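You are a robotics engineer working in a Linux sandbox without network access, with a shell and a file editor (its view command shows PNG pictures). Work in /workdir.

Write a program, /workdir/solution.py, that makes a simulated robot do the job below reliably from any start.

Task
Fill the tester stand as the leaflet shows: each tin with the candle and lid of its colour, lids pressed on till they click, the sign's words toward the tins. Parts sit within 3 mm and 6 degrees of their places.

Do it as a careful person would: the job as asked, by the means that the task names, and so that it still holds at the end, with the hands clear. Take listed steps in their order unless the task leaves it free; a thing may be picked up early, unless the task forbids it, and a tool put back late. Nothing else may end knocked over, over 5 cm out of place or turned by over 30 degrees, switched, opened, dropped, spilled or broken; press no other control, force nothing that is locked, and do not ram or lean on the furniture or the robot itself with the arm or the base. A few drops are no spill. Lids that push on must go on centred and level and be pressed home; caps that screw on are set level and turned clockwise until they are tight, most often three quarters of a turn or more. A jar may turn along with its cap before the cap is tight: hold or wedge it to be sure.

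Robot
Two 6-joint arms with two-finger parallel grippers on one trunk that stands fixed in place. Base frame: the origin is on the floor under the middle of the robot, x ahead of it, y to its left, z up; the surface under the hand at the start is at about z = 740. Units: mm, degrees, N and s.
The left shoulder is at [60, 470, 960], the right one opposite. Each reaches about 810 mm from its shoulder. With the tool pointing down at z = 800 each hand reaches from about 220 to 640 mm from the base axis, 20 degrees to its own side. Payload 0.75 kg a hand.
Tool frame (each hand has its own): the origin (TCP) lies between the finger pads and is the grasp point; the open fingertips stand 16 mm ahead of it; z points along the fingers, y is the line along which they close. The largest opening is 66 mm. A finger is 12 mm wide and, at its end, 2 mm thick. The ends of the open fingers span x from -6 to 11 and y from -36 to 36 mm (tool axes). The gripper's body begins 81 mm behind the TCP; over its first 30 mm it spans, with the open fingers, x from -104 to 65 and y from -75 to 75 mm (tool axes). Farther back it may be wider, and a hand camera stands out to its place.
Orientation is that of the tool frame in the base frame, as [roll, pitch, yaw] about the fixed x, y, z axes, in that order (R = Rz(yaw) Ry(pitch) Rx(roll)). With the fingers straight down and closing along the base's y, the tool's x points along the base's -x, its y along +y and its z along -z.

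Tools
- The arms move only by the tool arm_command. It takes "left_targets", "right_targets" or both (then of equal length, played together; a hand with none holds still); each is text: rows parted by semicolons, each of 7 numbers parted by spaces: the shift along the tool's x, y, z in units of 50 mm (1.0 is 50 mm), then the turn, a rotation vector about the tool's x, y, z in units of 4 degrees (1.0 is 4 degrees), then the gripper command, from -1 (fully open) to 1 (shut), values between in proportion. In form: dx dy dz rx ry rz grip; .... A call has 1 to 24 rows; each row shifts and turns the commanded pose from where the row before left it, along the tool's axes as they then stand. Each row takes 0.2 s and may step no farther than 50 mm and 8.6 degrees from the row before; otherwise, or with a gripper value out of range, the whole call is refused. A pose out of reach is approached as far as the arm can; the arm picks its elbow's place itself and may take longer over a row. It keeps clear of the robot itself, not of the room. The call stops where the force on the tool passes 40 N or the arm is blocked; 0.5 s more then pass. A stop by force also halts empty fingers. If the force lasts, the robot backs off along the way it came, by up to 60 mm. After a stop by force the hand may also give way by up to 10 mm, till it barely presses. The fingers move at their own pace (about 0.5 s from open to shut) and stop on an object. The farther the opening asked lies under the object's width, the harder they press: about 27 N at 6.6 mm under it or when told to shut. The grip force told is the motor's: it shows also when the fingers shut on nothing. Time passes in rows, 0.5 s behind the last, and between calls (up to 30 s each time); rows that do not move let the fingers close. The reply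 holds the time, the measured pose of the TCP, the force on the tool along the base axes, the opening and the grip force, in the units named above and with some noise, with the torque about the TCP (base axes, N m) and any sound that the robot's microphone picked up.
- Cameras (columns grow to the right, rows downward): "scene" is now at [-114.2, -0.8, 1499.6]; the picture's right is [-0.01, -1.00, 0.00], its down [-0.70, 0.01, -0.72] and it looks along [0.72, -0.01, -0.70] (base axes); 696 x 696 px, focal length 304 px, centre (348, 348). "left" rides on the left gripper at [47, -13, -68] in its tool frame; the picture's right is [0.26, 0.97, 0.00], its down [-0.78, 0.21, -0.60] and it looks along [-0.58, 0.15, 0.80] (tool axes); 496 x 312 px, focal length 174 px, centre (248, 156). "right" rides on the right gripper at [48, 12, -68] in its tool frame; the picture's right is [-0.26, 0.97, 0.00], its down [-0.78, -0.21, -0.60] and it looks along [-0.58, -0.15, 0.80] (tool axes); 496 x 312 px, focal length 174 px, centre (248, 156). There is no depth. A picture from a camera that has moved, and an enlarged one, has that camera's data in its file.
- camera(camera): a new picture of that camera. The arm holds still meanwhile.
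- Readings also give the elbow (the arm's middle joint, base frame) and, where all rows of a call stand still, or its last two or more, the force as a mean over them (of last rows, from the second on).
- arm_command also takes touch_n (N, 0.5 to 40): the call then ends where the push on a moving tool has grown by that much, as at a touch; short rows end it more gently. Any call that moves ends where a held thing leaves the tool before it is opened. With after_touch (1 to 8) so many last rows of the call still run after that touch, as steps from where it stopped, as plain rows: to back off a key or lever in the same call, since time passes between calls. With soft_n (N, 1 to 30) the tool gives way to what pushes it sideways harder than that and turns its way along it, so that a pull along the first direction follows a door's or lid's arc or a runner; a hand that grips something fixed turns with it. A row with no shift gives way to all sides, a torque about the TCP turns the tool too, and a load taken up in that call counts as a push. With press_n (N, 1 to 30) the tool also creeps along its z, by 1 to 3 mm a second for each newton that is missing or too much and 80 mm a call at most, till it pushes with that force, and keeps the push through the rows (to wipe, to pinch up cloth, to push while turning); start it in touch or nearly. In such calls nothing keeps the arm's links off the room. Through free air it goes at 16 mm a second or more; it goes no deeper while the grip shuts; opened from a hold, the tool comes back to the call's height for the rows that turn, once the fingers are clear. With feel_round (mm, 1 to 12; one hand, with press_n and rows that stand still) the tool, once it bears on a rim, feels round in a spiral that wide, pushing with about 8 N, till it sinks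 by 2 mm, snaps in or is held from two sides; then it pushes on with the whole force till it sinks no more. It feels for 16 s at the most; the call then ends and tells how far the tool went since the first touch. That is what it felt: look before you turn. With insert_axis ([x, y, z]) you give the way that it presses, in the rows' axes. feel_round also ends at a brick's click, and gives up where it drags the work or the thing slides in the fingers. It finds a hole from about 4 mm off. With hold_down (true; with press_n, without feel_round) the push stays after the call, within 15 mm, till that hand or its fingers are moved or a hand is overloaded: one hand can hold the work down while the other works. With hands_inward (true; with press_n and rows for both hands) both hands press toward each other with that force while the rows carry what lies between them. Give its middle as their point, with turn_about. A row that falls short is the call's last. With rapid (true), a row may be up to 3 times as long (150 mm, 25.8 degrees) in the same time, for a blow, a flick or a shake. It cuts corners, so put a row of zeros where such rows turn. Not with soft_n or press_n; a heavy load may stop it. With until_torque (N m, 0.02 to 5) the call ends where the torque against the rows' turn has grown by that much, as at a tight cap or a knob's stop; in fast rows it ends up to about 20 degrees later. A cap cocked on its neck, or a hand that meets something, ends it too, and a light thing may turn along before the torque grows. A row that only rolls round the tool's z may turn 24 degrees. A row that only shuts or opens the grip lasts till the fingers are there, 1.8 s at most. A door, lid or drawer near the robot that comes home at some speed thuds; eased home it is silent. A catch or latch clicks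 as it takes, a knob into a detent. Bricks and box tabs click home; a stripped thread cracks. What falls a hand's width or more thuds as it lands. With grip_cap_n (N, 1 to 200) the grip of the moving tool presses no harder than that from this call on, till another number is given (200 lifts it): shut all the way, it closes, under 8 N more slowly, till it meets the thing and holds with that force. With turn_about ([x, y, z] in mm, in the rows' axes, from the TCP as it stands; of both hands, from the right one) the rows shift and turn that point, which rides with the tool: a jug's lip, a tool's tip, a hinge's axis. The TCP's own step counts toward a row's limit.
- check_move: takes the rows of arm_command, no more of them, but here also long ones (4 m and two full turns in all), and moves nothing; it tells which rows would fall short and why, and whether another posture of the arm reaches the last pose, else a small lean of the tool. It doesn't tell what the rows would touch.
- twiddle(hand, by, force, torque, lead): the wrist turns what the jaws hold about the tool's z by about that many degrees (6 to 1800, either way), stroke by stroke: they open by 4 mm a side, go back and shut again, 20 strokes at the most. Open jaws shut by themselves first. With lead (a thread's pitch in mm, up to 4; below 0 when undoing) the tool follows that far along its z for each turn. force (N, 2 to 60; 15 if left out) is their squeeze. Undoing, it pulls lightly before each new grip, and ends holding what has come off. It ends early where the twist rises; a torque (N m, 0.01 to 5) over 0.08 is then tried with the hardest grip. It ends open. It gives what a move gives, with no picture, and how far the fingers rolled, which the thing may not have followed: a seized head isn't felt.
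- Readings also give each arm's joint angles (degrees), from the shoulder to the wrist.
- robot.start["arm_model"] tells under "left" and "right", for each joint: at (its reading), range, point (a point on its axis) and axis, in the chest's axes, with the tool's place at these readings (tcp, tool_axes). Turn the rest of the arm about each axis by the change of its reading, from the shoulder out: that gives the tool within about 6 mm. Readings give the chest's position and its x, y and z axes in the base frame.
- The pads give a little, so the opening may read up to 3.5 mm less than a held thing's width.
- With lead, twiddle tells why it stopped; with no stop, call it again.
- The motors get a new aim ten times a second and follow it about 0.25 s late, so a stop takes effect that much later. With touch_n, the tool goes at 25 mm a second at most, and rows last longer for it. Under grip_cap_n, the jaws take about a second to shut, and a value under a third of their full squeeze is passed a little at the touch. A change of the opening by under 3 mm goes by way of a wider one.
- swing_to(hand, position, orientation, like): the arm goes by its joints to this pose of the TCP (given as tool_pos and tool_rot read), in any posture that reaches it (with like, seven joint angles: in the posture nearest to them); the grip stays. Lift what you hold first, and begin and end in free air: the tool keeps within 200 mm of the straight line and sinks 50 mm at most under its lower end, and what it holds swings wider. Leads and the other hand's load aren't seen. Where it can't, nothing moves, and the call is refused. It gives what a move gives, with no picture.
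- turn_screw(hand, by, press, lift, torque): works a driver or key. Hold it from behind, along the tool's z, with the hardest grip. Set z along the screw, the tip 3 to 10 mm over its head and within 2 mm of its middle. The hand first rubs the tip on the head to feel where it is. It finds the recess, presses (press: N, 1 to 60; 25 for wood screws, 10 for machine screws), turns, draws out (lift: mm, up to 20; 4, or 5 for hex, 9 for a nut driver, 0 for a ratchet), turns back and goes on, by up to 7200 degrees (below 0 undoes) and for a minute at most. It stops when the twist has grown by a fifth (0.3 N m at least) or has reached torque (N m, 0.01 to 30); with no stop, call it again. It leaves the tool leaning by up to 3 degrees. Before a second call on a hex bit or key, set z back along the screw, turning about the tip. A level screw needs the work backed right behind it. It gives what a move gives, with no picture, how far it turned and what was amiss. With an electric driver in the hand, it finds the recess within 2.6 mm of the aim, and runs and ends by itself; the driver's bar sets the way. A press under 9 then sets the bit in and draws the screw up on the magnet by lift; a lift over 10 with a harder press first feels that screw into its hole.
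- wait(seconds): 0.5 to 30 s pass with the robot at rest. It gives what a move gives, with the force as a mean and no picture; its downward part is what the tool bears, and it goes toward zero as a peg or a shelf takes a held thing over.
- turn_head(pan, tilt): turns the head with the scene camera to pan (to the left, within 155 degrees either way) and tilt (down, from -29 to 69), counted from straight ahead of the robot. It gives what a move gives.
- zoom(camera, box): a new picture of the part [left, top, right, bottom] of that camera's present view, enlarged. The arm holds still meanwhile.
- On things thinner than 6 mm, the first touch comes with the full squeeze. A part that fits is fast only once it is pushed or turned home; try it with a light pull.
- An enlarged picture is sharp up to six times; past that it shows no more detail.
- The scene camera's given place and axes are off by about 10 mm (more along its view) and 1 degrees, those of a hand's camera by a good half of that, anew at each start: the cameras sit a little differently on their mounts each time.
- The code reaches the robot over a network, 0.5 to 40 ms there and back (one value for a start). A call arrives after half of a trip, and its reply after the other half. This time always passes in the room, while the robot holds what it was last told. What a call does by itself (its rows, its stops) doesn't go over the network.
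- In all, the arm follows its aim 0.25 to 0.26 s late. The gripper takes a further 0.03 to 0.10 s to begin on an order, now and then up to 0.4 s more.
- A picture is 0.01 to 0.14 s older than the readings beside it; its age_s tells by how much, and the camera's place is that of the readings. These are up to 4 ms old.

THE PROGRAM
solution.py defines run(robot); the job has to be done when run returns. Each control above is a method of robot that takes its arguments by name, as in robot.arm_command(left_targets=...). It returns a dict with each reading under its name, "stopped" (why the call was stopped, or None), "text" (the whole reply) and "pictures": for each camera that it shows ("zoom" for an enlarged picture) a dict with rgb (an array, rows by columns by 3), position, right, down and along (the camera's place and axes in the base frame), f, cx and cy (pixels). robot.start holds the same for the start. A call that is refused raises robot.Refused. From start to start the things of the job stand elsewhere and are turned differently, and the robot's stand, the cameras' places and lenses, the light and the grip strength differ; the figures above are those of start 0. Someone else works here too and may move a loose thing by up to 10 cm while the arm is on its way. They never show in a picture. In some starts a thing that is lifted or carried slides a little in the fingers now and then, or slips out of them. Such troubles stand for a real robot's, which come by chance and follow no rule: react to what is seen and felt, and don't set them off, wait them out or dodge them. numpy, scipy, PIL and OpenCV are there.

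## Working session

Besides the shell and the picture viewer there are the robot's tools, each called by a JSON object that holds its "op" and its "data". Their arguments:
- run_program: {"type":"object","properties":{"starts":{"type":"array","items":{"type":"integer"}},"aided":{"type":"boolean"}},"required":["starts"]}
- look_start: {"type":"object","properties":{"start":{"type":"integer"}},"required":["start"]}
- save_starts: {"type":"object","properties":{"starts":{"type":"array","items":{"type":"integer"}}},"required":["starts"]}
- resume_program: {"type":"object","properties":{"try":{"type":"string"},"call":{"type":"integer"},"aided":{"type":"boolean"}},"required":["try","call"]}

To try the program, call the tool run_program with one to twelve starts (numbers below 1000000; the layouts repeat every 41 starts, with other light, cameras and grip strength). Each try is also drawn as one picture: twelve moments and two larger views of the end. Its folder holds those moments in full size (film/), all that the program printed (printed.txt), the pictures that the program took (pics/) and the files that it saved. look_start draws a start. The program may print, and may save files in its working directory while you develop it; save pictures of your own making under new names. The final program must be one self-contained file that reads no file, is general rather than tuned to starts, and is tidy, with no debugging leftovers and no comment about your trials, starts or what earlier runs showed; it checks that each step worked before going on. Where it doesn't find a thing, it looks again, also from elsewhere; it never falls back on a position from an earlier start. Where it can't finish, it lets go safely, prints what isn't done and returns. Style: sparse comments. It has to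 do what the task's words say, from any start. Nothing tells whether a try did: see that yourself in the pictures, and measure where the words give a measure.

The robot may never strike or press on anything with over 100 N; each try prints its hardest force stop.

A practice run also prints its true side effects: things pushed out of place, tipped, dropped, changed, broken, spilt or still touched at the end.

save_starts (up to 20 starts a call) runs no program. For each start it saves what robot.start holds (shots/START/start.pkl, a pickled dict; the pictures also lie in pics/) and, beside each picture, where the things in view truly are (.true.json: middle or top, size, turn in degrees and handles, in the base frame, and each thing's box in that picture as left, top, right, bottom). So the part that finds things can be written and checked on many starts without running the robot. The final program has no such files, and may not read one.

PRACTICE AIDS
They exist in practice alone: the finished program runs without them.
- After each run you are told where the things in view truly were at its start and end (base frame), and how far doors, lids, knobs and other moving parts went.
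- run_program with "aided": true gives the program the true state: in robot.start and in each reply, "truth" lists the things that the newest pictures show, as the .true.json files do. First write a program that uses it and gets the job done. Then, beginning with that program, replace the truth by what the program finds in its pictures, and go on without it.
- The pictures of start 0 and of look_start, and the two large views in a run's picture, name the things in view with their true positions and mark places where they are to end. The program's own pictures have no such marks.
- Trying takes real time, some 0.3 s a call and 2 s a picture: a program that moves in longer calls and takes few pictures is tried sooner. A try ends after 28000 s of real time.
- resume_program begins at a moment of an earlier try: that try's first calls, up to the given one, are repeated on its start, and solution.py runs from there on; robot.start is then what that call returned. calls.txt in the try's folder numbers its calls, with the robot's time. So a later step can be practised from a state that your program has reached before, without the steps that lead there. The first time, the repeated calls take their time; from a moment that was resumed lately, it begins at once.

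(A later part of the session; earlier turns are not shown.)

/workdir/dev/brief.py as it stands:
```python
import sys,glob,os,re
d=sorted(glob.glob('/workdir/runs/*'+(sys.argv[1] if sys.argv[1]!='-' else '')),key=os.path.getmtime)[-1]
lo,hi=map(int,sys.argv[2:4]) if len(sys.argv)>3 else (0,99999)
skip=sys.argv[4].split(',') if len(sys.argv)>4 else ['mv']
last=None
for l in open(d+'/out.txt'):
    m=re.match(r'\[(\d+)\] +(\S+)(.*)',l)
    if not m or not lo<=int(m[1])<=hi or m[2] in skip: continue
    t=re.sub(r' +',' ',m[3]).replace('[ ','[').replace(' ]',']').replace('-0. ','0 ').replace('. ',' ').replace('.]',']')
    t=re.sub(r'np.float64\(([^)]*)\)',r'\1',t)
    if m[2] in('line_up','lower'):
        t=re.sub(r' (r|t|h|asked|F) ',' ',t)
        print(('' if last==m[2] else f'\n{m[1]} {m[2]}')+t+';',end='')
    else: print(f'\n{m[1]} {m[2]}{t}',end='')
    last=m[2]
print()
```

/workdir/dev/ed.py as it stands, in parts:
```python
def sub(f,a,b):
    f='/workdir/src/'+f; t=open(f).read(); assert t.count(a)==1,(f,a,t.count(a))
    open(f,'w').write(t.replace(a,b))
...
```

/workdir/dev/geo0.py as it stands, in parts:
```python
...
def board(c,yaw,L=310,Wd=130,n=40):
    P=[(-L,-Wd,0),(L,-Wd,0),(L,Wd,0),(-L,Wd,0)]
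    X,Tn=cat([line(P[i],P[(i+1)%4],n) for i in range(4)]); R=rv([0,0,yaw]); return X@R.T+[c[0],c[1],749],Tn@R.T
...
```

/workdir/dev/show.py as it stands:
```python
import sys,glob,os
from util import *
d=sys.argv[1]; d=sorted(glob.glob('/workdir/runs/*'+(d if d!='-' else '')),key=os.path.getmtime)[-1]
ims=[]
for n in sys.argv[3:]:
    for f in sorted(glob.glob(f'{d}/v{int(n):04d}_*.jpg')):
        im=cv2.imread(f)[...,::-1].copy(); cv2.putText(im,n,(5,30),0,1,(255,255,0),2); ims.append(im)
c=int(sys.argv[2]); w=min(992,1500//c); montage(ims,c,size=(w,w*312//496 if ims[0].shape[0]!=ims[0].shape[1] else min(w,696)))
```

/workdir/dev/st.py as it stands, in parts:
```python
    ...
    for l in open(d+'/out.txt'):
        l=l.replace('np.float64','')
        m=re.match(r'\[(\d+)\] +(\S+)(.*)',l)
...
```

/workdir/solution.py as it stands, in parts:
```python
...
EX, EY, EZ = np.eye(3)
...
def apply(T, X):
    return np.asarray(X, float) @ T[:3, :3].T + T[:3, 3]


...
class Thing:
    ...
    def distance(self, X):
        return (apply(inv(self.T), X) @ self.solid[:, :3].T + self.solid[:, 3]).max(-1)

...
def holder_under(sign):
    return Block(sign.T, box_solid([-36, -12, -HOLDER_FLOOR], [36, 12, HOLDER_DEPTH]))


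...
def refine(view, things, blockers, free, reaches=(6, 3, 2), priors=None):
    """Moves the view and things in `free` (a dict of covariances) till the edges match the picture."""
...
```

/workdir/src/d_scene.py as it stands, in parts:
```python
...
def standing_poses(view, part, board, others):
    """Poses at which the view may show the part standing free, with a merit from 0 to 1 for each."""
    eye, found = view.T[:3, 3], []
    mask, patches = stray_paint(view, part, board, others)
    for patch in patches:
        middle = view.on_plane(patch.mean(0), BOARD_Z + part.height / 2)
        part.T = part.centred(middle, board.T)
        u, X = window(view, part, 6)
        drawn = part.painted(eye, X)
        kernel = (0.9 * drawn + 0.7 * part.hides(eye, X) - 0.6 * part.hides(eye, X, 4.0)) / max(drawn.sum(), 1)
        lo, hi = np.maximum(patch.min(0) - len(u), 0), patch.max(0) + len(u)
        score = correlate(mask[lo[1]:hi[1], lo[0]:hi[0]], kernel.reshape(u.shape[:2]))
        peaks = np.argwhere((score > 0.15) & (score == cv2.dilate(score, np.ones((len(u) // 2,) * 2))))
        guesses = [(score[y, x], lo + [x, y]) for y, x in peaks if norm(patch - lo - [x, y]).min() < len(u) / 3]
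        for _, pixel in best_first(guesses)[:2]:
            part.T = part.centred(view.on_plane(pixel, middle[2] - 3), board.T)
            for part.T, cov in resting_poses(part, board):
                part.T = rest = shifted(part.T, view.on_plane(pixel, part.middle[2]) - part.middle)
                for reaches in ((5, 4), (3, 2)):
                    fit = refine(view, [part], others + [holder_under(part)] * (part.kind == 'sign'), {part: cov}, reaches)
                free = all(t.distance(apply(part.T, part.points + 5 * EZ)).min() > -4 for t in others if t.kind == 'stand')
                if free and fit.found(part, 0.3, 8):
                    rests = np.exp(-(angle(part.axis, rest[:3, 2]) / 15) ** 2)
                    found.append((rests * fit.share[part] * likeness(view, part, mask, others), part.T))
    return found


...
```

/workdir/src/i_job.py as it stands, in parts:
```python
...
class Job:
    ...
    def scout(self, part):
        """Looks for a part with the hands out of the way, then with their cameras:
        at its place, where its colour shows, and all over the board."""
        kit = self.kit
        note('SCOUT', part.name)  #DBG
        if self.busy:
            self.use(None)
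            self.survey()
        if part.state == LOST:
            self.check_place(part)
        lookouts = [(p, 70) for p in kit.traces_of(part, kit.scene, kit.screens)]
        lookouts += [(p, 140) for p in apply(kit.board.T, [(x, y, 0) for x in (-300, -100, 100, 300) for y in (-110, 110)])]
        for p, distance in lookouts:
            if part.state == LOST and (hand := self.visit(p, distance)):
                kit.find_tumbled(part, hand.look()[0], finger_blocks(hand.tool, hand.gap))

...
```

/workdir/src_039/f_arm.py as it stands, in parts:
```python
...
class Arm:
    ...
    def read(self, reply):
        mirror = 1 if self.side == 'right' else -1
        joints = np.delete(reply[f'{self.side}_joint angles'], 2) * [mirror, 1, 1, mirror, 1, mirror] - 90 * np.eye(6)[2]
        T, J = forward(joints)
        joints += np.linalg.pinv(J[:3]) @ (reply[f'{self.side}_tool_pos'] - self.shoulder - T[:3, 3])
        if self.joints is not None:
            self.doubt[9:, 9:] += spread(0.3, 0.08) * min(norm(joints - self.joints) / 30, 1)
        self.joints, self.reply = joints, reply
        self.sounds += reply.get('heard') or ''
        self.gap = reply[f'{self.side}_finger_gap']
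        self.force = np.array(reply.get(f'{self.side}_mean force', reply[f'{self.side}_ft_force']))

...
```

{"op": "run_program", "data": {"starts": [87,86,88,92,97,105,106,110]}}

```text
start 87: the program ran to its end; ended at 333 s after 308 calls; force stops 0; side effects: none; picture: runs/043_start87/film.png
truly, at the start (base frame, mm): tester stand middle [490.0, -20.0, 761.0], turned -90.0 degrees; pink tester tin middle [585.0, 229.0, 767.0], turned 81.0 degrees; pink tester candle middle [499.0, 193.0, 764.0], turned 52.0 degrees; purple tester tin middle [371.0, 163.0, 767.0], turned 121.0 degrees; purple tester candle middle [663.0, 367.0, 755.0], turned 90.0 degrees; green tester tin middle [389.0, -22.0, 767.0], turned 149.0 degrees; green tester candle middle [510.0, -183.0, 764.0], turned 162.0 degrees; scent sign middle [415.0, -188.0, 786.0], turned -90.0 degrees; pink tester lid middle [296.0, -60.0, 746.0], turned -90.0 degrees; purple tester lid middle [586.0, -142.0, 755.0], turned 81.0 degrees; green tester lid middle [613.0, -319.0, 751.0], turned -152.0 degrees; grey kit board middle [465.0, -20.0, 752.0], turned -90.0 degrees
truly, at the end (base frame, mm): tester stand middle [490.0, -20.0, 761.0], turned -90.0 degrees; pink tester tin middle [476.0, 48.0, 779.0], turned 60.0 degrees; purple tester tin middle [476.0, -20.0, 779.0], turned 166.0 degrees; green tester tin middle [477.0, -88.0, 779.0], turned 138.0 degrees; green tester candle middle [477.0, -88.0, 779.0], turned 170.0 degrees; scent sign middle [526.0, -19.0, 794.0], turned -90.0 degrees; pink tester lid middle [476.0, 48.0, 793.0], turned -94.0 degrees; purple tester lid middle [476.0, -20.0, 793.0], turned 96.0 degrees; green tester lid middle [477.0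, -88.0, 793.0], turned -124.0 degrees; brown shipping carton left bottom flap middle [340.0, -710.0, 749.0], turned to 0.0 degrees (shut 90.0, open 0.0); brown shipping carton front bottom flap middle [336.0, -745.0, 742.0], turned to 0.0 degrees (shut 90.0, open 0.0); brown shipping carton left wall middle [430.0, -710.0, 749.0], turned to 2.0 degrees (shut 90.0, open 0.0); purple t-shirt middle [515.0, 652.0, 773.0], its own corners (two of the hem, then the upper outer ends) [[489.0, 608.0, 775.0], [480.0, 631.0, 741.0], [522.0, 692.0, 741.0], [540.0, 535.0, 751.0]], the middle of its top edge [578.0, 645.0, 742.0], 18% lying open; brown shipping carton left top flap middle [520.0, -710.0, 749.0], turned to 0.0 degrees (shut 90.0, open 0.0); brown shipping carton back bottom flap middle [336.0, -915.0, 752.0], turned to 0.0 degrees (shut 90.0, open 0.0); brown shipping carton back wall middle [430.0, -915.0, 752.0], turned to 178.0 degrees (shut 90.0, open 0.0)
truly, parts that move: brown shipping carton left bottom flap turns from 90 (shut) to 0 (open) degrees: 0 at the start, 0 to 0 on the way, 0 at the end; brown shipping carton front bottom flap turns from 90 (shut) to 0 (open) degrees: 0 at the start, 0 to 0 on the way, 0 at the end; brown shipping carton left wall turns from 90 (shut) to 0 (open) degrees: 2 at the start, 2 to 2 on the way, 2 at the end; brown shipping carton left top flap turns from 90 (shut) to 0 (open) degrees: 0 at the start, 0 to 0 on the way, 0 at the end; brown shipping carton back bottom flap turns from 90 (shut) to 0 (open) degrees: 0 at the start, 0 to 0 on the way, 0 at the end; brown shipping carton back wall turns from 90 (shut) to 0 (open) degrees: 178 at the start, 178 to 178 on the way, 178 at the end

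start 86: the program ran to its end; ended at 337 s after 305 calls; force stops 0; side effects: none; picture: runs/043_start86/film.png
truly, at the start (base frame, mm): tester stand middle [490.0, 80.0, 761.0], turned -90.0 degrees; pink tester tin middle [484.0, 443.0, 758.0], turned 114.0 degrees; pink tester candle middle [593.0, 172.0, 764.0], turned -60.0 degrees; purple tester tin middle [377.0, 340.0, 767.0], turned -112.0 degrees; purple tester candle middle [605.0, 76.0, 762.0], turned -107.0 degrees; green tester tin middle [343.0, 163.0, 767.0], turned -5.0 degrees; green tester candle middle [591.0, 340.0, 764.0], turned 45.0 degrees; scent sign middle [415.0, -88.0, 786.0], turned -90.0 degrees; pink tester lid middle [293.0, 82.0, 746.0], turned -71.0 degrees; purple tester lid middle [504.0, -171.0, 755.0], turned -82.0 degrees; green tester lid middle [606.0, -211.0, 752.0], turned 39.0 degrees; grey kit board middle [465.0, 80.0, 752.0], turned -90.0 degrees
truly, at the end (base frame, mm): tester stand middle [491.0, 80.0, 761.0], turned -90.0 degrees; pink tester tin middle [477.0, 147.0, 779.0], turned 80.0 degrees; purple tester tin middle [477.0, 79.0, 779.0], turned -180.0 degrees; green tester tin middle [477.0, 12.0, 779.0], turned -55.0 degrees; scent sign middle [526.0, 79.0, 794.0], turned -90.0 degrees; pink tester lid middle [477.0, 147.0, 793.0], turned -50.0 degrees; purple tester lid middle [477.0, 79.0, 793.0], turned -135.0 degrees; green tester lid middle [477.0, 12.0, 793.0], turned 79.0 degrees; brown shipping carton left bottom flap middle [340.0, -610.0, 749.0], turned to 0.0 degrees (shut 90.0, open 0.0); brown shipping carton front bottom flap middle [336.0, -645.0, 742.0], turned to 0.0 degrees (shut 90.0, open 0.0);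 brown shipping carton left wall middle [430.0, -610.0, 749.0], turned to 2.0 degrees (shut 90.0, open 0.0); brown shipping carton middle [430.0, -645.0, 742.0], turned -90.0 degrees; brown shipping carton left top flap middle [520.0, -610.0, 749.0], turned to 0.0 degrees (shut 90.0, open 0.0); brown shipping carton front top flap middle [524.0, -645.0, 742.0], turned to 0.0 degrees (shut 90.0, open 0.0); brown shipping carton back bottom flap middle [336.0, -815.0, 752.0], turned to 0.0 degrees (shut 90.0, open 0.0); purple t-shirt middle [515.0, 752.0, 773.0], its own corners (two of the hem, then the upper outer ends) [[489.0, 708.0, 775.0], [480.0, 731.0, 741.0], [522.0, 792.0, 741.0], [539.0, 635.0, 751.0]], the middle of its top edge [578.0, 746.0, 742.0], 18% lying open
truly, parts that move: brown shipping carton left bottom flap turns from 90 (shut) to 0 (open) degrees: 0 at the start, 0 to 0 on the way, 0 at the end; brown shipping carton front bottom flap turns from 90 (shut) to 0 (open) degrees: 0 at the start, 0 to 0 on the way, 0 at the end; brown shipping carton left wall turns from 90 (shut) to 0 (open) degrees: 2 at the start, 2 to 2 on the way, 2 at the end; brown shipping carton back bottom flap turns from 90 (shut) to 0 (open) degrees: 0 at the start, 0 to 0 on the way, 0 at the end; brown shipping carton left top flap turns from 90 (shut) to 0 (open) degrees: 0 at the start, 0 to 0 on the way, 0 at the end; brown shipping carton front top flap turns from 90 (shut) to 0 (open) degrees: 0 at the start, 0 to 0 on the way, 0 at the end

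start 88: the program ran to its end; ended at 435 s after 356 calls; force stops 0; side effects: none; picture: runs/043_start88/film.png
truly, at the start (base frame, mm): tester stand middle [560.0, 1.0, 761.0], turned -139.0 degrees; pink tester tin middle [420.0, 257.0, 767.0], turned -179.0 degrees; pink tester candle middle [340.0, 55.0, 755.0], turned 45.0 degrees; purple tester tin middle [358.0, 145.0, 762.0], turned -138.0 degrees; purple tester candle middle [589.0, 265.0, 764.0], turned 61.0 degrees; green tester tin middle [617.0, 354.0, 758.0], turned 103.0 degrees; green tester candle middle [593.0, 168.0, 764.0], turned -102.0 degrees; scent sign middle [465.0, -188.0, 786.0], turned -90.0 degrees; pink tester lid middle [382.0, -63.0, 755.0], turned -158.0 degrees; purple tester lid middle [390.0, -184.0, 755.0], turned 82.0 degrees; green tester lid middle [514.0, -276.0, 755.0], turned -117.0 degrees; grey kit board middle [515.0, -20.0, 752.0], turned -90.0 degrees
truly, at the end (base frame, mm): tester stand middle [559.0, 1.0, 761.0], turned -139.0 degrees; pink tester tin middle [601.0, 56.0, 779.0], turned 79.0 degrees; purple tester tin middle [550.0, 11.0, 779.0], turned 162.0 degrees; purple tester candle middle [550.0, 11.0, 779.0], turned 7.0 degrees; green tester tin middle [499.0, -33.0, 779.0], turned 44.0 degrees; green tester candle middle [499.0, -34.0, 779.0], turned -131.0 degrees; scent sign middle [583.0, -26.0, 794.0], turned -139.0 degrees; pink tester lid middle [601.0, 56.0, 793.0], turned -78.0 degrees; purple tester lid middle [550.0, 11.0, 793.0], turned -178.0 degrees; green tester lid middle [499.0, -33.0, 793.0], turned -131.0 degrees; brown shipping carton left bottom flap middle [390.0, -710.0, 749.0], turned to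 0.0 degrees (shut 90.0, open 0.0); brown shipping carton front bottom flap middle [386.0, -745.0, 742.0], turned to 0.0 degrees (shut 90.0, open 0.0); brown shipping carton left wall middle [480.0, -710.0, 749.0], turned to 2.0 degrees (shut 90.0, open 0.0); brown shipping carton middle [480.0, -745.0, 742.0], turned -90.0 degrees; purple t-shirt middle [565.0, 652.0, 773.0], its own corners (two of the hem, then the upper outer ends) [[539.0, 608.0, 775.0], [530.0, 631.0, 741.0], [572.0, 692.0, 741.0], [590.0, 535.0, 751.0]], the middle of its top edge [628.0, 645.0, 742.0], 18% lying open; brown shipping carton left top flap middle [570.0, -710.0, 749.0], turned to 0.0 degrees (shut 90.0, open 0.0)
truly, parts that move: brown shipping carton left bottom flap turns from 90 (shut) to 0 (open) degrees: 0 at the start, 0 to 0 on the way, 0 at the end; brown shipping carton front bottom flap turns from 90 (shut) to 0 (open) degrees: 0 at the start, 0 to 0 on the way, 0 at the end; brown shipping carton left wall turns from 90 (shut) to 0 (open) degrees: 2 at the start, 2 to 2 on the way, 2 at the end; brown shipping carton left top flap turns from 90 (shut) to 0 (open) degrees: 0 at the start, 0 to 0 on the way, 0 at the end

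start 92: the program ran to its end; ended at 362 s after 317 calls; force stops 0; side effects: none; picture: runs/043_start92/film.png
truly, at the start (base frame, mm): tester stand middle [537.0, 2.0, 761.0], turned -90.0 degrees; pink tester tin middle [506.0, 298.0, 767.0], turned 5.0 degrees; pink tester candle middle [398.0, 145.0, 764.0], turned -72.0 degrees; purple tester tin middle [578.0, 328.0, 764.0], turned -12.0 degrees; purple tester candle middle [481.0, 152.0, 764.0], turned -105.0 degrees; green tester tin middle [721.0, 254.0, 758.0], turned -110.0 degrees; green tester candle middle [398.0, 242.0, 764.0], turned -169.0 degrees; scent sign middle [463.0, -166.0, 786.0], turned -90.0 degrees; pink tester lid middle [442.0, 9.0, 755.0], turned 3.0 degrees; purple tester lid middle [377.0, -86.0, 754.0], turned -147.0 degrees; green tester lid middle [561.0, -314.0, 754.0], turned 75.0 degrees; grey kit board middle [512.0, 2.0, 752.0], turned -90.0 degrees
truly, at the end (base frame, mm): tester stand middle [537.0, 2.0, 761.0], turned -90.0 degrees; pink tester tin middle [524.0, 70.0, 779.0], turned -29.0 degrees; purple tester tin middle [523.0, 2.0, 779.0], turned -98.0 degrees; green tester tin middle [523.0, -66.0, 779.0], turned -152.0 degrees; scent sign middle [573.0, 3.0, 794.0], turned -90.0 degrees; pink tester lid middle [524.0, 70.0, 793.0], turned 14.0 degrees; purple tester lid middle [523.0, 2.0, 793.0], turned -78.0 degrees; green tester lid middle [523.0, -66.0, 793.0], turned 158.0 degrees; brown shipping carton left bottom flap middle [390.0, -710.0, 749.0], turned to 0.0 degrees (shut 90.0, open 0.0); brown shipping carton front bottom flap middle [386.0, -745.0, 742.0], turned to 0.0 degrees (shut 90.0, open 0.0); brown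 shipping carton left wall middle [480.0, -710.0, 749.0], turned to 2.0 degrees (shut 90.0, open 0.0); purple t-shirt middle [565.0, 652.0, 773.0], its own corners (two of the hem, then the upper outer ends) [[539.0, 608.0, 775.0], [530.0, 631.0, 741.0], [572.0, 692.0, 741.0], [590.0, 535.0, 751.0]], the middle of its top edge [628.0, 645.0, 742.0], 18% lying open; brown shipping carton middle [480.0, -745.0, 742.0], turned -90.0 degrees; brown shipping carton left top flap middle [570.0, -710.0, 749.0], turned to 0.0 degrees (shut 90.0, open 0.0); brown shipping carton back bottom flap middle [386.0, -915.0, 752.0], turned to 0.0 degrees (shut 90.0, open 0.0); brown shipping carton front top flap middle [574.0, -745.0, 742.0], turned to 0.0 degrees (shut 90.0, open 0.0)
truly, parts that move: brown shipping carton left bottom flap turns from 90 (shut) to 0 (open) degrees: 0 at the start, 0 to 0 on the way, 0 at the end; brown shipping carton front bottom flap turns from 90 (shut) to 0 (open) degrees: 0 at the start, 0 to 0 on the way, 0 at the end; brown shipping carton left wall turns from 90 (shut) to 0 (open) degrees: 2 at the start, 2 to 2 on the way, 2 at the end; brown shipping carton left top flap turns from 90 (shut) to 0 (open) degrees: 0 at the start, 0 to 0 on the way, 0 at the end; brown shipping carton back bottom flap turns from 90 (shut) to 0 (open) degrees: 0 at the start, 0 to 0 on the way, 0 at the end; brown shipping carton front top flap turns from 90 (shut) to 0 (open) degrees: 0 at the start, 0 to 0 on the way, 0 at the end

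start 97: the program ran to its end; ended at 389 s after 335 calls; force stops 0; side effects: none; picture: runs/043_start97/film.png
truly, at the start (base frame, mm): tester stand middle [468.0, 34.0, 761.0], turned -91.0 degrees; pink tester tin middle [329.0, 103.0, 767.0], turned -139.0 degrees; pink tester candle middle [400.0, 364.0, 760.0], turned -91.0 degrees; purple tester tin middle [297.0, 259.0, 763.0], turned -138.0 degrees; purple tester candle middle [573.0, 142.0, 764.0], turned 76.0 degrees; green tester tin middle [392.0, 272.0, 767.0], turned -167.0 degrees; green tester candle middle [541.0, 290.0, 764.0], turned 76.0 degrees; scent sign middle [390.0, -133.0, 786.0], turned -91.0 degrees; pink tester lid middle [565.0, -279.0, 751.0], turned 166.0 degrees; purple tester lid middle [330.0, -101.0, 755.0], turned -14.0 degrees; green tester lid middle [387.0, -356.0, 746.0], turned 56.0 degrees; grey kit board middle [443.0, 34.0, 752.0], turned -91.0 degrees
truly, at the end (base frame, mm): tester stand middle [468.0, 33.0, 761.0], turned -91.0 degrees; pink tester tin middle [455.0, 101.0, 779.0], turned -127.0 degrees; purple tester tin middle [455.0, 34.0, 779.0], turned -21.0 degrees; green tester tin middle [453.0, -34.0, 779.0], turned 113.0 degrees; scent sign middle [504.0, 32.0, 794.0], turned -91.0 degrees; pink tester lid middle [455.0, 101.0, 793.0], turned -113.0 degrees; purple tester lid middle [455.0, 34.0, 793.0], turned 3.0 degrees; green tester lid middle [453.0, -34.0, 793.0], turned 171.0 degrees; brown shipping carton left bottom flap middle [340.0, -710.0, 749.0], turned to 0.0 degrees (shut 90.0, open 0.0); brown shipping carton front bottom flap middle [336.0, -745.0, 742.0], turned to 0.0 degrees (shut 90.0, open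 0.0); brown shipping carton left wall middle [430.0, -710.0, 749.0], turned to 2.0 degrees (shut 90.0, open 0.0); brown shipping carton middle [430.0, -745.0, 742.0], turned -90.0 degrees; purple t-shirt middle [515.0, 652.0, 773.0], its own corners (two of the hem, then the upper outer ends) [[489.0, 608.0, 775.0], [480.0, 631.0, 741.0], [522.0, 692.0, 741.0], [540.0, 535.0, 751.0]], the middle of its top edge [578.0, 645.0, 742.0], 18% lying open; brown shipping carton left top flap middle [520.0, -710.0, 749.0], turned to 0.0 degrees (shut 90.0, open 0.0); brown shipping carton front top flap middle [524.0, -745.0, 742.0], turned to 0.0 degrees (shut 90.0, open 0.0); brown shipping carton back bottom flap middle [336.0, -915.0, 752.0], turned to 0.0 degrees (shut 90.0, open 0.0)
truly, parts that move: brown shipping carton left bottom flap turns from 90 (shut) to 0 (open) degrees: 0 at the start, 0 to 0 on the way, 0 at the end; brown shipping carton front bottom flap turns from 90 (shut) to 0 (open) degrees: 0 at the start, 0 to 0 on the way, 0 at the end; brown shipping carton left wall turns from 90 (shut) to 0 (open) degrees: 2 at the start, 2 to 2 on the way, 2 at the end; brown shipping carton left top flap turns from 90 (shut) to 0 (open) degrees: 0 at the start, 0 to 0 on the way, 0 at the end; brown shipping carton front top flap turns from 90 (shut) to 0 (open) degrees: 0 at the start, 0 to 0 on the way, 0 at the end; brown shipping carton back bottom flap turns from 90 (shut) to 0 (open) degrees: 0 at the start, 0 to 0 on the way, 0 at the end

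start 105: the program ran to its end; ended at 456 s after 375 calls; force stops 0; side effects: none; picture: runs/043_start105/film.png
truly, at the start (base frame, mm): tester stand middle [371.0, -150.0, 758.0], turned -105.0 degrees; pink tester tin middle [610.0, -34.0, 767.0], turned 16.0 degrees; pink tester candle middle [347.0, 272.0, 755.0], turned 125.0 degrees; purple tester tin middle [610.0, 61.0, 767.0], turned -144.0 degrees; purple tester candle middle [407.0, 354.0, 761.0], turned 76.0 degrees; green tester tin middle [609.0, 174.0, 767.0], turned 69.0 degrees; green tester candle middle [724.0, 316.0, 755.0], turned -118.0 degrees; scent sign middle [465.0, -138.0, 786.0], turned -90.0 degrees; pink tester lid middle [579.0, -269.0, 755.0], turned -152.0 degrees; purple tester lid middle [516.0, -131.0, 755.0], turned 178.0 degrees; green tester lid middle [412.0, 30.0, 755.0], turned -69.0 degrees; grey kit board middle [515.0, 30.0, 752.0], turned -90.0 degrees
truly, at the end (base frame, mm): tester stand middle [368.0, -148.0, 758.0], turned -103.0 degrees; pink tester tin middle [368.0, -78.0, 776.0], turned -80.0 degrees; purple tester tin middle [353.0, -145.0, 775.0], turned -154.0 degrees; green tester tin middle [336.0, -210.0, 773.0], turned 114.0 degrees; green tester candle middle [335.0, -210.0, 773.0], turned -137.0 degrees; scent sign middle [398.0, -156.0, 795.0], turned -103.0 degrees; pink tester lid middle [366.0, -78.0, 790.0], turned -109.0 degrees; purple tester lid middle [351.0, -144.0, 789.0], turned -146.0 degrees; green tester lid middle [335.0, -210.0, 787.0], turned -9.0 degrees; brown shipping carton left bottom flap middle [390.0, -660.0, 749.0], turned to 0.0 degrees (shut 90.0, open 0.0); brown shipping carton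 front bottom flap middle [386.0, -695.0, 742.0], turned to 0.0 degrees (shut 90.0, open 0.0); brown shipping carton left wall middle [480.0, -660.0, 749.0], turned to 2.0 degrees (shut 90.0, open 0.0); brown shipping carton middle [480.0, -695.0, 742.0], turned -90.0 degrees; purple t-shirt middle [565.0, 702.0, 773.0], its own corners (two of the hem, then the upper outer ends) [[539.0, 658.0, 775.0], [530.0, 681.0, 741.0], [572.0, 742.0, 741.0], [590.0, 585.0, 751.0]], the middle of its top edge [628.0, 695.0, 742.0], 18% lying open; brown shipping carton left top flap middle [570.0, -660.0, 749.0], turned to 0.0 degrees (shut 90.0, open 0.0); brown shipping carton back bottom flap middle [386.0, -865.0, 752.0], turned to 0.0 degrees (shut 90.0, open 0.0)
truly, parts that move: brown shipping carton left bottom flap turns from 90 (shut) to 0 (open) degrees: 0 at the start, 0 to 0 on the way, 0 at the end; brown shipping carton front bottom flap turns from 90 (shut) to 0 (open) degrees: 0 at the start, 0 to 0 on the way, 0 at the end; brown shipping carton left wall turns from 90 (shut) to 0 (open) degrees: 2 at the start, 2 to 2 on the way, 2 at the end; brown shipping carton left top flap turns from 90 (shut) to 0 (open) degrees: 0 at the start, 0 to 0 on the way, 0 at the end; brown shipping carton back bottom flap turns from 90 (shut) to 0 (open) degrees: 0 at the start, 0 to 0 on the way, 0 at the end
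Setback: the purple tin is no longer where it was

start 106: the program ran to its end; ended at 411 s after 348 calls; force stops 0; side effects: none; picture: runs/043_start106/film.png
truly, at the start (base frame, mm): tester stand middle [540.0, 30.0, 761.0], turned -90.0 degrees; pink tester tin middle [340.0, 200.0, 758.0], turned -5.0 degrees; pink tester candle middle [448.0, 210.0, 764.0], turned 63.0 degrees; purple tester tin middle [606.0, 357.0, 763.0], turned -24.0 degrees; purple tester candle middle [406.0, 71.0, 764.0], turned 5.0 degrees; green tester tin middle [510.0, 410.0, 758.0], turned 159.0 degrees; green tester candle middle [624.0, 203.0, 764.0], turned -43.0 degrees; scent sign middle [465.0, -138.0, 786.0], turned -90.0 degrees; pink tester lid middle [423.0, -44.0, 755.0], turned -179.0 degrees; purple tester lid middle [479.0, -224.0, 755.0], turned 101.0 degrees; green tester lid middle [611.0, -244.0, 755.0], turned -164.0 degrees; grey kit board middle [515.0, 30.0, 752.0], turned -90.0 degrees
truly, at the end (base frame, mm): tester stand middle [541.0, 29.0, 761.0], turned -89.0 degrees; pink tester tin middle [527.0, 97.0, 779.0], turned -34.0 degrees; purple tester tin middle [527.0, 29.0, 779.0], turned -90.0 degrees; green tester tin middle [528.0, -40.0, 779.0], turned 25.0 degrees; scent sign middle [576.0, 29.0, 794.0], turned -90.0 degrees; pink tester lid middle [527.0, 97.0, 793.0], turned -163.0 degrees; purple tester lid middle [527.0, 29.0, 793.0], turned 34.0 degrees; green tester lid middle [528.0, -40.0, 793.0], turned -144.0 degrees; brown shipping carton left bottom flap middle [390.0, -660.0, 749.0], turned to 0.0 degrees (shut 90.0, open 0.0); brown shipping carton front bottom flap middle [386.0, -695.0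, 742.0], turned to 0.0 degrees (shut 90.0, open 0.0); brown shipping carton left wall middle [480.0, -660.0, 749.0], turned to 2.0 degrees (shut 90.0, open 0.0); brown shipping carton middle [480.0, -695.0, 742.0], turned -90.0 degrees; purple t-shirt middle [565.0, 702.0, 773.0], its own corners (two of the hem, then the upper outer ends) [[539.0, 658.0, 775.0], [530.0, 681.0, 741.0], [572.0, 742.0, 741.0], [590.0, 585.0, 751.0]], the middle of its top edge [628.0, 695.0, 742.0], 18% lying open; brown shipping carton left top flap middle [570.0, -660.0, 749.0], turned to 0.0 degrees (shut 90.0, open 0.0); brown shipping carton back bottom flap middle [386.0, -865.0, 752.0], turned to 0.0 degrees (shut 90.0, open 0.0); brown shipping carton front top flap middle [574.0, -695.0, 742.0], turned to 0.0 degrees (shut 90.0, open 0.0)
truly, parts that move: brown shipping carton left bottom flap turns from 90 (shut) to 0 (open) degrees: 0 at the start, 0 to 0 on the way, 0 at the end; brown shipping carton front bottom flap turns from 90 (shut) to 0 (open) degrees: 0 at the start, 0 to 0 on the way, 0 at the end; brown shipping carton left wall turns from 90 (shut) to 0 (open) degrees: 2 at the start, 2 to 2 on the way, 2 at the end; brown shipping carton back bottom flap turns from 90 (shut) to 0 (open) degrees: 0 at the start, 0 to 0 on the way, 0 at the end; brown shipping carton left top flap turns from 90 (shut) to 0 (open) degrees: 0 at the start, 0 to 0 on the way, 0 at the end; brown shipping carton front top flap turns from 90 (shut) to 0 (open) degrees: 0 at the start, 0 to 0 on the way, 0 at the end

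start 110: the program ran to its end; ended at 404 s after 359 calls; force stops 0; side effects: none; picture: runs/043_start110/film.png
truly, at the start (base frame, mm): tester stand middle [523.0, -126.0, 761.0], turned -91.0 degrees; pink tester tin middle [349.0, 74.0, 763.0], turned 0.0 degrees; pink tester candle middle [601.0, 32.0, 764.0], turned -43.0 degrees; purple tester tin middle [621.0, -74.0, 767.0], turned -106.0 degrees; purple tester candle middle [592.0, 181.0, 764.0], turned -14.0 degrees; green tester tin middle [448.0, 192.0, 766.0], turned 97.0 degrees; green tester candle middle [345.0, -216.0, 760.0], turned -25.0 degrees; scent sign middle [445.0, -293.0, 786.0], turned -91.0 degrees; pink tester lid middle [521.0, -385.0, 755.0], turned 172.0 degrees; purple tester lid middle [395.0, -28.0, 755.0], turned 129.0 degrees; green tester lid middle [394.0, -354.0, 755.0], turned 74.0 degrees; grey kit board middle [498.0, -126.0, 752.0], turned -91.0 degrees
truly, at the end (base frame, mm): tester stand middle [524.0, -127.0, 761.0], turned -91.0 degrees; pink tester tin middle [512.0, -59.0, 779.0], turned -45.0 degrees; pink tester candle middle [512.0, -58.0, 779.0], turned -50.0 degrees; purple tester tin middle [511.0, -127.0, 779.0], turned -56.0 degrees; purple tester candle middle [511.0, -127.0, 779.0], turned -55.0 degrees; green tester tin middle [510.0, -194.0, 779.0], turned -1.0 degrees; scent sign middle [560.0, -128.0, 794.0], turned -91.0 degrees; pink tester lid middle [512.0, -59.0, 793.0], turned 167.0 degrees; purple tester lid middle [511.0, -127.0, 793.0], turned 115.0 degrees; green tester lid middle [510.0, -194.0, 793.0], turned 38.0 degrees; brown shipping carton left bottom flap middle [390.0, -810.0, 749.0],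 turned to 0.0 degrees (shut 90.0, open 0.0); purple t-shirt middle [565.0, 552.0, 773.0], its own corners (two of the hem, then the upper outer ends) [[539.0, 508.0, 775.0], [530.0, 531.0, 741.0], [572.0, 592.0, 741.0], [589.0, 435.0, 751.0]], the middle of its top edge [628.0, 546.0, 742.0], 18% lying open; brown shipping carton front bottom flap middle [386.0, -845.0, 742.0], turned to 0.0 degrees (shut 90.0, open 0.0); brown shipping carton left wall middle [480.0, -810.0, 749.0], turned to 2.0 degrees (shut 90.0, open 0.0); brown shipping carton left top flap middle [570.0, -810.0, 749.0], turned to 0.0 degrees (shut 90.0, open 0.0)
truly, parts that move: brown shipping carton left bottom flap turns from 90 (shut) to 0 (open) degrees: 0 at the start, 0 to 0 on the way, 0 at the end; brown shipping carton front bottom flap turns from 90 (shut) to 0 (open) degrees: 0 at the start, 0 to 0 on the way, 0 at the end; brown shipping carton left wall turns from 90 (shut) to 0 (open) degrees: 2 at the start, 2 to 2 on the way, 2 at the end; brown shipping carton left top flap turns from 90 (shut) to 0 (open) degrees: 0 at the start, 0 to 0 on the way, 0 at the end
```

```bash
cd /workdir/dev; python3 st.py 043; for d in ../runs/043*; do echo $(basename $d) snaps $(grep -c 'lowered.*snap' $d/out.txt) $(grep watch $d/out.txt | sed 's/.*watch//; s/\] \([0-9.]*\) \([0-9]*\) .*/] \1/' | tr -s ' ' | tr '\n' ' '); done; python3 - <<'E'
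from ed import *
sub('d_scene.py','''                for reaches in ((5, 4), (3, 2)):
                    fit = refine(view, [part], others + [holder_under(part)] * (part.kind == 'sign'), {part: cov}, reaches)
                free = all(t.distance(apply(part.T, part.points + 5 * EZ)).min() > -4 for t in others if t.kind == 'stand')
''','''                for reaches in ((5, 4), (3, 2)):
                    holder = [holder_under(part)] if part.kind == 'sign' else []
                    fit = refine(view, [part], others + holder, {part: cov}, reaches)
                raised = apply(part.T, part.points + 5 * EZ)
                free = all(t.distance(raised).min() > -4 for t in others if t.kind == 'stand')
''')
sub('f_arm.py','''[mirror, 1, 1, mirror, 1, mirror] - 90 * np.eye(6)[2]
''','''[mirror, 1, 1, mirror, 1, mirror]
        joints[2] -= 90
''')
sub('i_job.py','''        lookouts += [(p, 140) for p in apply(kit.board.T, [(x, y, 0) for x in (-300, -100, 100, 300) for y in (-110, 110)])]
''','''        lookouts += [(apply(kit.board.T, [x, y, 0]), 140) for x in (-300, -100, 100, 300) for y in (-110, 110)]
''')
E
python3 build.py final; awk 'length>120{print FNR": "length}' ../solution.py; cp -r ../src ../src_043
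```

```text
043_start86 304 calls; like [0.6, 0.6, 0.6] | 198 held[-0.6 0.2 -3.4 -3.8 -0.7 0.8]0.9
043_start87 307 calls; like [0.59, 0.59, 0.59] | 119 look ['0', '0.0']
043_start88 355 calls; like [0.48, 0.48, 0.48] | 166 CHECK purple candle True [ 9.2 17.2 3.1]; 179 held[-1.6 -0.9 -0.5 -0 3.4 -0]0.61; 195 inspect purple candle 0.45; 195 CHECK purple candle False [0. 0. 0.]; 196 SCOUT purple candle; 286 felt -1.1 -1.0 h-0.3; 348 felt 1.5 -0.3 h1.4
043_start92 316 calls; like [0.6, 0.6, 0.6] | 53 look ['0', '0.0']; 135 held[2.9 0 3.9 0.4 -0 -0.2]0.89; 187 BLOCKED [-0.4 -0.7 12.9] [ 1.3 -1.2 1.5]
043_start97 334 calls; like [0.62, 0.62, 0.62] | 143 held[-2.9 0 5.5 0.2 0.2 0]0.94; 208 look ['0', '0.0']; 282 held[2.5 0.1 5.2 -0.9 2.5 0.4]0.96
043_start105 374 calls; like [0.51, 0.52, 0.53] | 55 look ['124', '0.48']; 55 inspect purple tin 0.04; 55 SETBACK the purple tin is no longer where it was; 59 found purple tin 0.78 [526. 116. 767.] 0; 101 relay green tin; 213 look ['0', '0.0']; 213 relay green candle; 366 inspect sign 0.38; 366 CHECK sign False [ 0. -0. 0.]; 367 SCOUT sign
043_start106 347 calls; like [0.6, 0.6, 0.6] | 60 look ['0', '0.0']; 173 held[2.2 -0 6.8 0.2 -0 -0]0.82; 296 relay sign; 302 held[-0.1 0.7 -0.2 -0 -0.2 -0.1]0.49; 344 CHECK sign True [ 2.3 -1.7 2.9]
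043_start110 358 calls; like [0.54, 0.54, 0.54] | 91 relay green tin; 172 relay purple candle; 352 felt 0.7 -2.4 h-2.8
043_start105 snaps 3 [ 0.5 0. 2.1 0. -0.2 0. ] 0.95 [-0.2 0. -1. 0. 0.2 0. ] 0.39 [-0.4 0. 0.6 0. -0.4 0. ] 0.63
043_start106 snaps 3 [ 0.9 0. 0.5 0. -0.1 0. ] 0.54 [-0.8 0. 0.1 -0. 0.2 -0. ] 0.79 [-0.5 0. 0. -0. 0.1 -0. ] 0.82 [-1.4 -0. -0.1 -0. -0.3 0. ] 0.33 [ 1.9 0. 8.5 -0. 9.7 -0. ] 0.2 [ -1.9 0. 7.9 -0. -11.4 0. ] 0.21
043_start110 snaps 3 [ 0.6 0. 0.3 -0. -1.6 0. ] 0.84 [-0.1 0. -1.6 0.1 -0.8 0. ] 0.88 [ 0.9 0. -3.6 0. -0.3 0. ] 0.85
043_start86 snaps 3 [-0.3 0. 3.4 0.1 -0.7 -0. ] 0.75 [ 2.4 0. -3.9 0.1 1.6 -0. ] 0.94 [ 0.1 0. -0.2 0.1 0.6 -0. ] 0.9
043_start87 snaps 3 [ 1.7 0. 1. 0.1 -0.1 0. ] 0.92 [ 0.6 0. 0.8 0. 0.5 -0. ] 0.74 [0. 0. 0.3 0. 0.1 0. ] 0.69
043_start88 snaps 3 [ 0.9 0. 0.1 0.1 -1.3 0. ] 0.87 [-0.2 0. -1.1 0. 0.5 -0. ] 0.37 [-0.6 0. -0.6 -0. 0.2 -0. ] 0.42
043_start92 snaps 3 [-1.3 0. -1.4 0. 1.1 0. ] 0.51 [-0.7 -0. -2.7 0. 0.1 -0. ] 0.25 [-2.5 -0. 0. -0. 0.5 -0. ] 0.3
043_start97 snaps 3 [-1.7 0. 2.2 0.1 0. -0. ] 0.92 [ 1.3 0. -2.3 0.1 0.4 -0. ] 0.7 [-0.4 0. -0.4 0. 0.1 -0. ] 0.55
1877 lines
```

```bash
cd /workdir/dev; python3 brief.py 043_start88 140 203 mv,survey,like | cut -c1-170; python3 - <<'E'
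import cv2,glob,numpy as np
ims=[]
for s in (92,106,110,88):
    fs=sorted(glob.glob(f'/workdir/runs/043_start{s}/v*_w.jpg'))
    for f in (fs[-2],fs[-1]):
        im=cv2.imread(f); h,w=im.shape[:2]; im=im[h//3:2*h//3,w//3:2*w//3]; ims.append(cv2.resize(im,(360,360),interpolation=cv2.INTER_CUBIC))
cv2.imwrite('m.png',np.vstack([np.hstack(ims[0::2]),np.hstack(ims[1::2])]))
E
```

```text
141 look l [-0.3 0.1 1.1 0.4 0.3 0.2] 394 0.9 stand [0.6 0.2 0 0 0 0.1] 167 0.98
141 inspect pink candle [0.7 -0.6 0.1 0 0 -0] [0.8, 0.77] z 764.1 tilt 0.0
141 CHECK pink candle True [0.9 0.1 0]
142 PICK purple candle left 30
144 look l [1.4 0.1 -0.5 -0.1 0.1 0.3] 240 0.95 purple candle [0.2 0 0 0 0 -0] 107 0.91
144 inspect purple candle [0 0 0 0 0 -0] [0.85, 0.77] z 749.0 tilt 0.0
146 look l [0.4 0.3 0.2 0 0 0.1] 232 0.94 purple candle [0.3 0.1 0 0 0 -0] 112 0.93
146 inspect purple candle [0 0 0 0 0 0] [0.85, 0.77] z 749.0 tilt 0.0
146 line_up 0.6 0.5 6.6; 0.4 -0.3 0.2; 0.4 -0.3 14.9; 0.4 -0.8 8.0; -0.4 -1.0 0.7;
150 look l [-0.3 0.5 0 -0.1 0.1 -0] 186 0.93 purple candle [0.1 0.2 0 0 0 0] 113 0.92
150 inspect purple candle [0 0 0 0 0 0] [0.85, 0.77] z 749.0 tilt 0.0
151 gripped 45.1 [-0.59 0 1.45]
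153 held [0.2 0.1 -0.3 0 0 0] [0.95, 1.01, 0.97]
153 look l [0.1 -0.7 0.3 0.1 -0.1 -0] 150 0.96
153 PUT purple candle True
155 held [0.1 -0.1 -0.1 0 0 -0] [0.94, 0.99, 0.95]
155 look l [-0.9 -0.1 -1.1 0.1 -0.2 -0.1] 472 0.88 stand [-0.1 -0.1 0 0 0 -0.1] 203 0.93
157 held [0 0 -0.1 0 0 0] [0.96, 1.01, 0.97]
157 look l [-0.6 0 0.2 0 -0.1 -0] 443 0.85 stand [-0.5 -0.1 0 0 0 -0.1] 221 0.93
157 askew [0.58 0.36 -0.01]
157 line_up -2.4 -0.8 5.2; 0.1 -0.3 1.1;
159 lower 0.2 0.1 33.8 33.6 0.4; 0.8 0.5 30.5 30.1 0.6; 1.8 -0.0 27.2 26.6 0.6; 1.7 0.1 24.0 23.1 0.7; 1.4 0.1 22.9 21.6 0.9;
166 look l [-0.1 -0.1 0.2 0.1 0.1 -0.1] 516 0.82 stand [0.1 -0.1 0 0 0 0] 232 0.94
166 inspect purple candle [-7.3 5.6 17.2 2.4 2 0] [0.57, 0.55, 0.6] z 781.2 tilt 3.1
166 CHECK purple candle True [9.2 17.2 3.1]
167 PICK purple candle left 35
169 look l [0.5 -0.1 -0.1 0 0.1 0.1] 562 0.91 purple candle [-0.3 0 0.4 -0.2 0.2 0] 108 0.88
169 inspect purple candle [-0.2 0 0.1 -0.1 0.2 -0] [0.85, -0.08] z 781.8 tilt 3.1
171 look l [-0.2 0.1 0.1 0 -0.1 -0] 553 0.89 purple candle [0 0 -2.3 -0.7 -1 0] 111 0.92
171 inspect purple candle [0.3 -0.2 -0.3 -0.1 -0.1 0] [0.85, -0.08] z 779.1 tilt 1.8
171 line_up -0.4 1.1 9.0; -0.3 1.0 3.1; -0.8 0.3 -2.7; -0.8 0.3 12.0; 0.3 -0.5 3.6; 0.6 -0.4 0.2;
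176 look l [-0.2 0.2 -0.2 0.1 -0.1 0.1] 515 0.91 purple candle [0.2 -0.5 -2.1 -0.4 -0.7 -0] 104 0.92
176 inspect purple candle [0.1 -0.2 -0.1 -0.1 0 -0] [0.85, -0.08] z 776.8 tilt 1.0
177 gripped 48.5 [1.25 0 2.2]
179 held [-1.6 -0.9 -0.5 0 3.4 -0] [0.19, 0.61, 0.57, 0.47]
179 look l [-0.1 0 0.3 -0.1 0 -0.1] 395 0.79
179 relook l [-0.1 0.3 0.3 -0.1 0 -0.2] 408 0.8
179 PUT purple candle True
181 held [0 0 0 0 0 0] [0.69, 0.65, 0.59, 0.51]
181 look l [0.7 -0.2 0 0 0.1 -0] 412 0.79 stand [0.3 -0.3 0 0 0 0.2] 174 0.9
181 relook l [1.3 -0.2 0 0 0.3 -0.1] 416 0.79 stand [0.7 -0.3 0 0 0 0.2] 175 0.91
183 held [0 0 0 0 0 0] [0.69, 0.57, 0.55, 0.45]
183 look l [0 0.2 -0.3 0 0.1 0] 418 0.79 stand [0 -0.3 0 0 0 -0] 201 0.94
183 relook l [0.1 1.1 -0.3 0 0.1 -0] 426 0.8 stand [0.1 0.6 0 0 0 -0] 203 0.95
183 askew [0 0.17 -0.11]
183 line_up -0.7 2.4 7.8; -1.2 -0.9 3.8; -1.0 -1.2 -2.2; -1.9 -1.1 -4.9; 0.6 -0.3 -5.7;
188 lower -0.0 -1.0 26.0 26.8 1.2; 1.3 0.1 24.7 22.8 2.6; 1.2 0.2 24.4 20.9 1.6; 1.7 0.0 24.2 19.4 4.3;
195 look l [0.1 -0.1 0.4 0.1 0 -0.1] 473 0.75 stand [0.4 0.4 0 0 0 0.1] 182 0.81
195 relook l [0.3 -0.1 0.4 0.1 0.1 -0.1] 478 0.75 stand [0.5 0.3 0 0 0 0.1] 185 0.82
195 inspect purple candle [1.7 0.2 1.2 -1.1 0.5 -0] [0.14, 0.45, 0.42] z 765.2 tilt 1.2
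195 CHECK purple candle False [0 0 0]
196 SCOUT purple candle
202 look r [0.4 -0.5 0.2 0 0.2 -0] 344 0.77 stand [1.1 0 0 0 0 -0.2] 140 0.9
202 relook r [1.1 -1.5 0.4 0.1 0.4 0.1] 347 0.77 stand [1.7 -0.6 0 0 0 0] 138 0.9
202 inspect purple candle [0.6 0.7 1.3 0.3 0.2 -0] [0.05, 0.61] z 765.3 tilt 0.4
202 CHECK purple candle True [1 1.3 0.4]
```

View /workdir/dev/m.png

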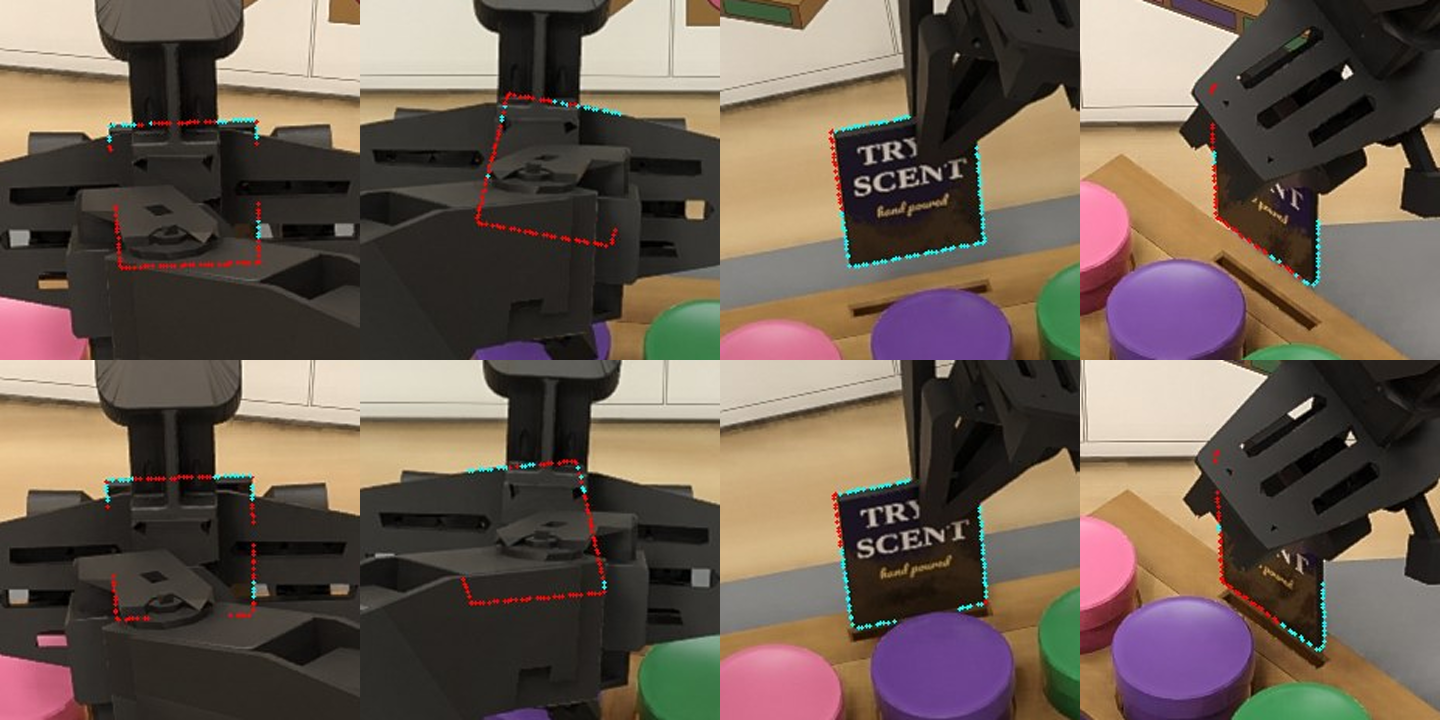

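```bash
cd /workdir/dev; python3 show.py 043_start88 2 166 176 179 195; grep -h -B1 'CHECK.*candle' ../runs/0{34,36,37,39,43}_start*/out.txt | grep inspect | sed 's/.*\] \[//; s/\].*//; s/np.float64//g; s/[(),]//g' | sort -n | head -30 | tr '\n' ';'; grep -h 'CHECK.*candle' ../runs/0{34,36,37,39,43}_start*/out.txt | wc -l
```

```text
0.05 0.61;0.14 0.45 0.42;0.44 0.77;0.45 0.77;0.47 0.77;0.53 0.74;0.57 0.55 0.6;0.61 0.77;0.62 0.63;0.62 0.69;0.64 0.77;0.65 0.77;0.67 0.73;0.67 0.77;0.67 0.77;0.67 0.77;0.67 0.77;0.67 0.77;0.68 0.69;0.69 0.53;0.69 0.77;0.69 0.77;0.7 0.66;0.71 0.77;0.72 0.77;0.73 0.65;0.73 0.7;0.73 0.73;0.73 0.77;0.74 0.69;134
```

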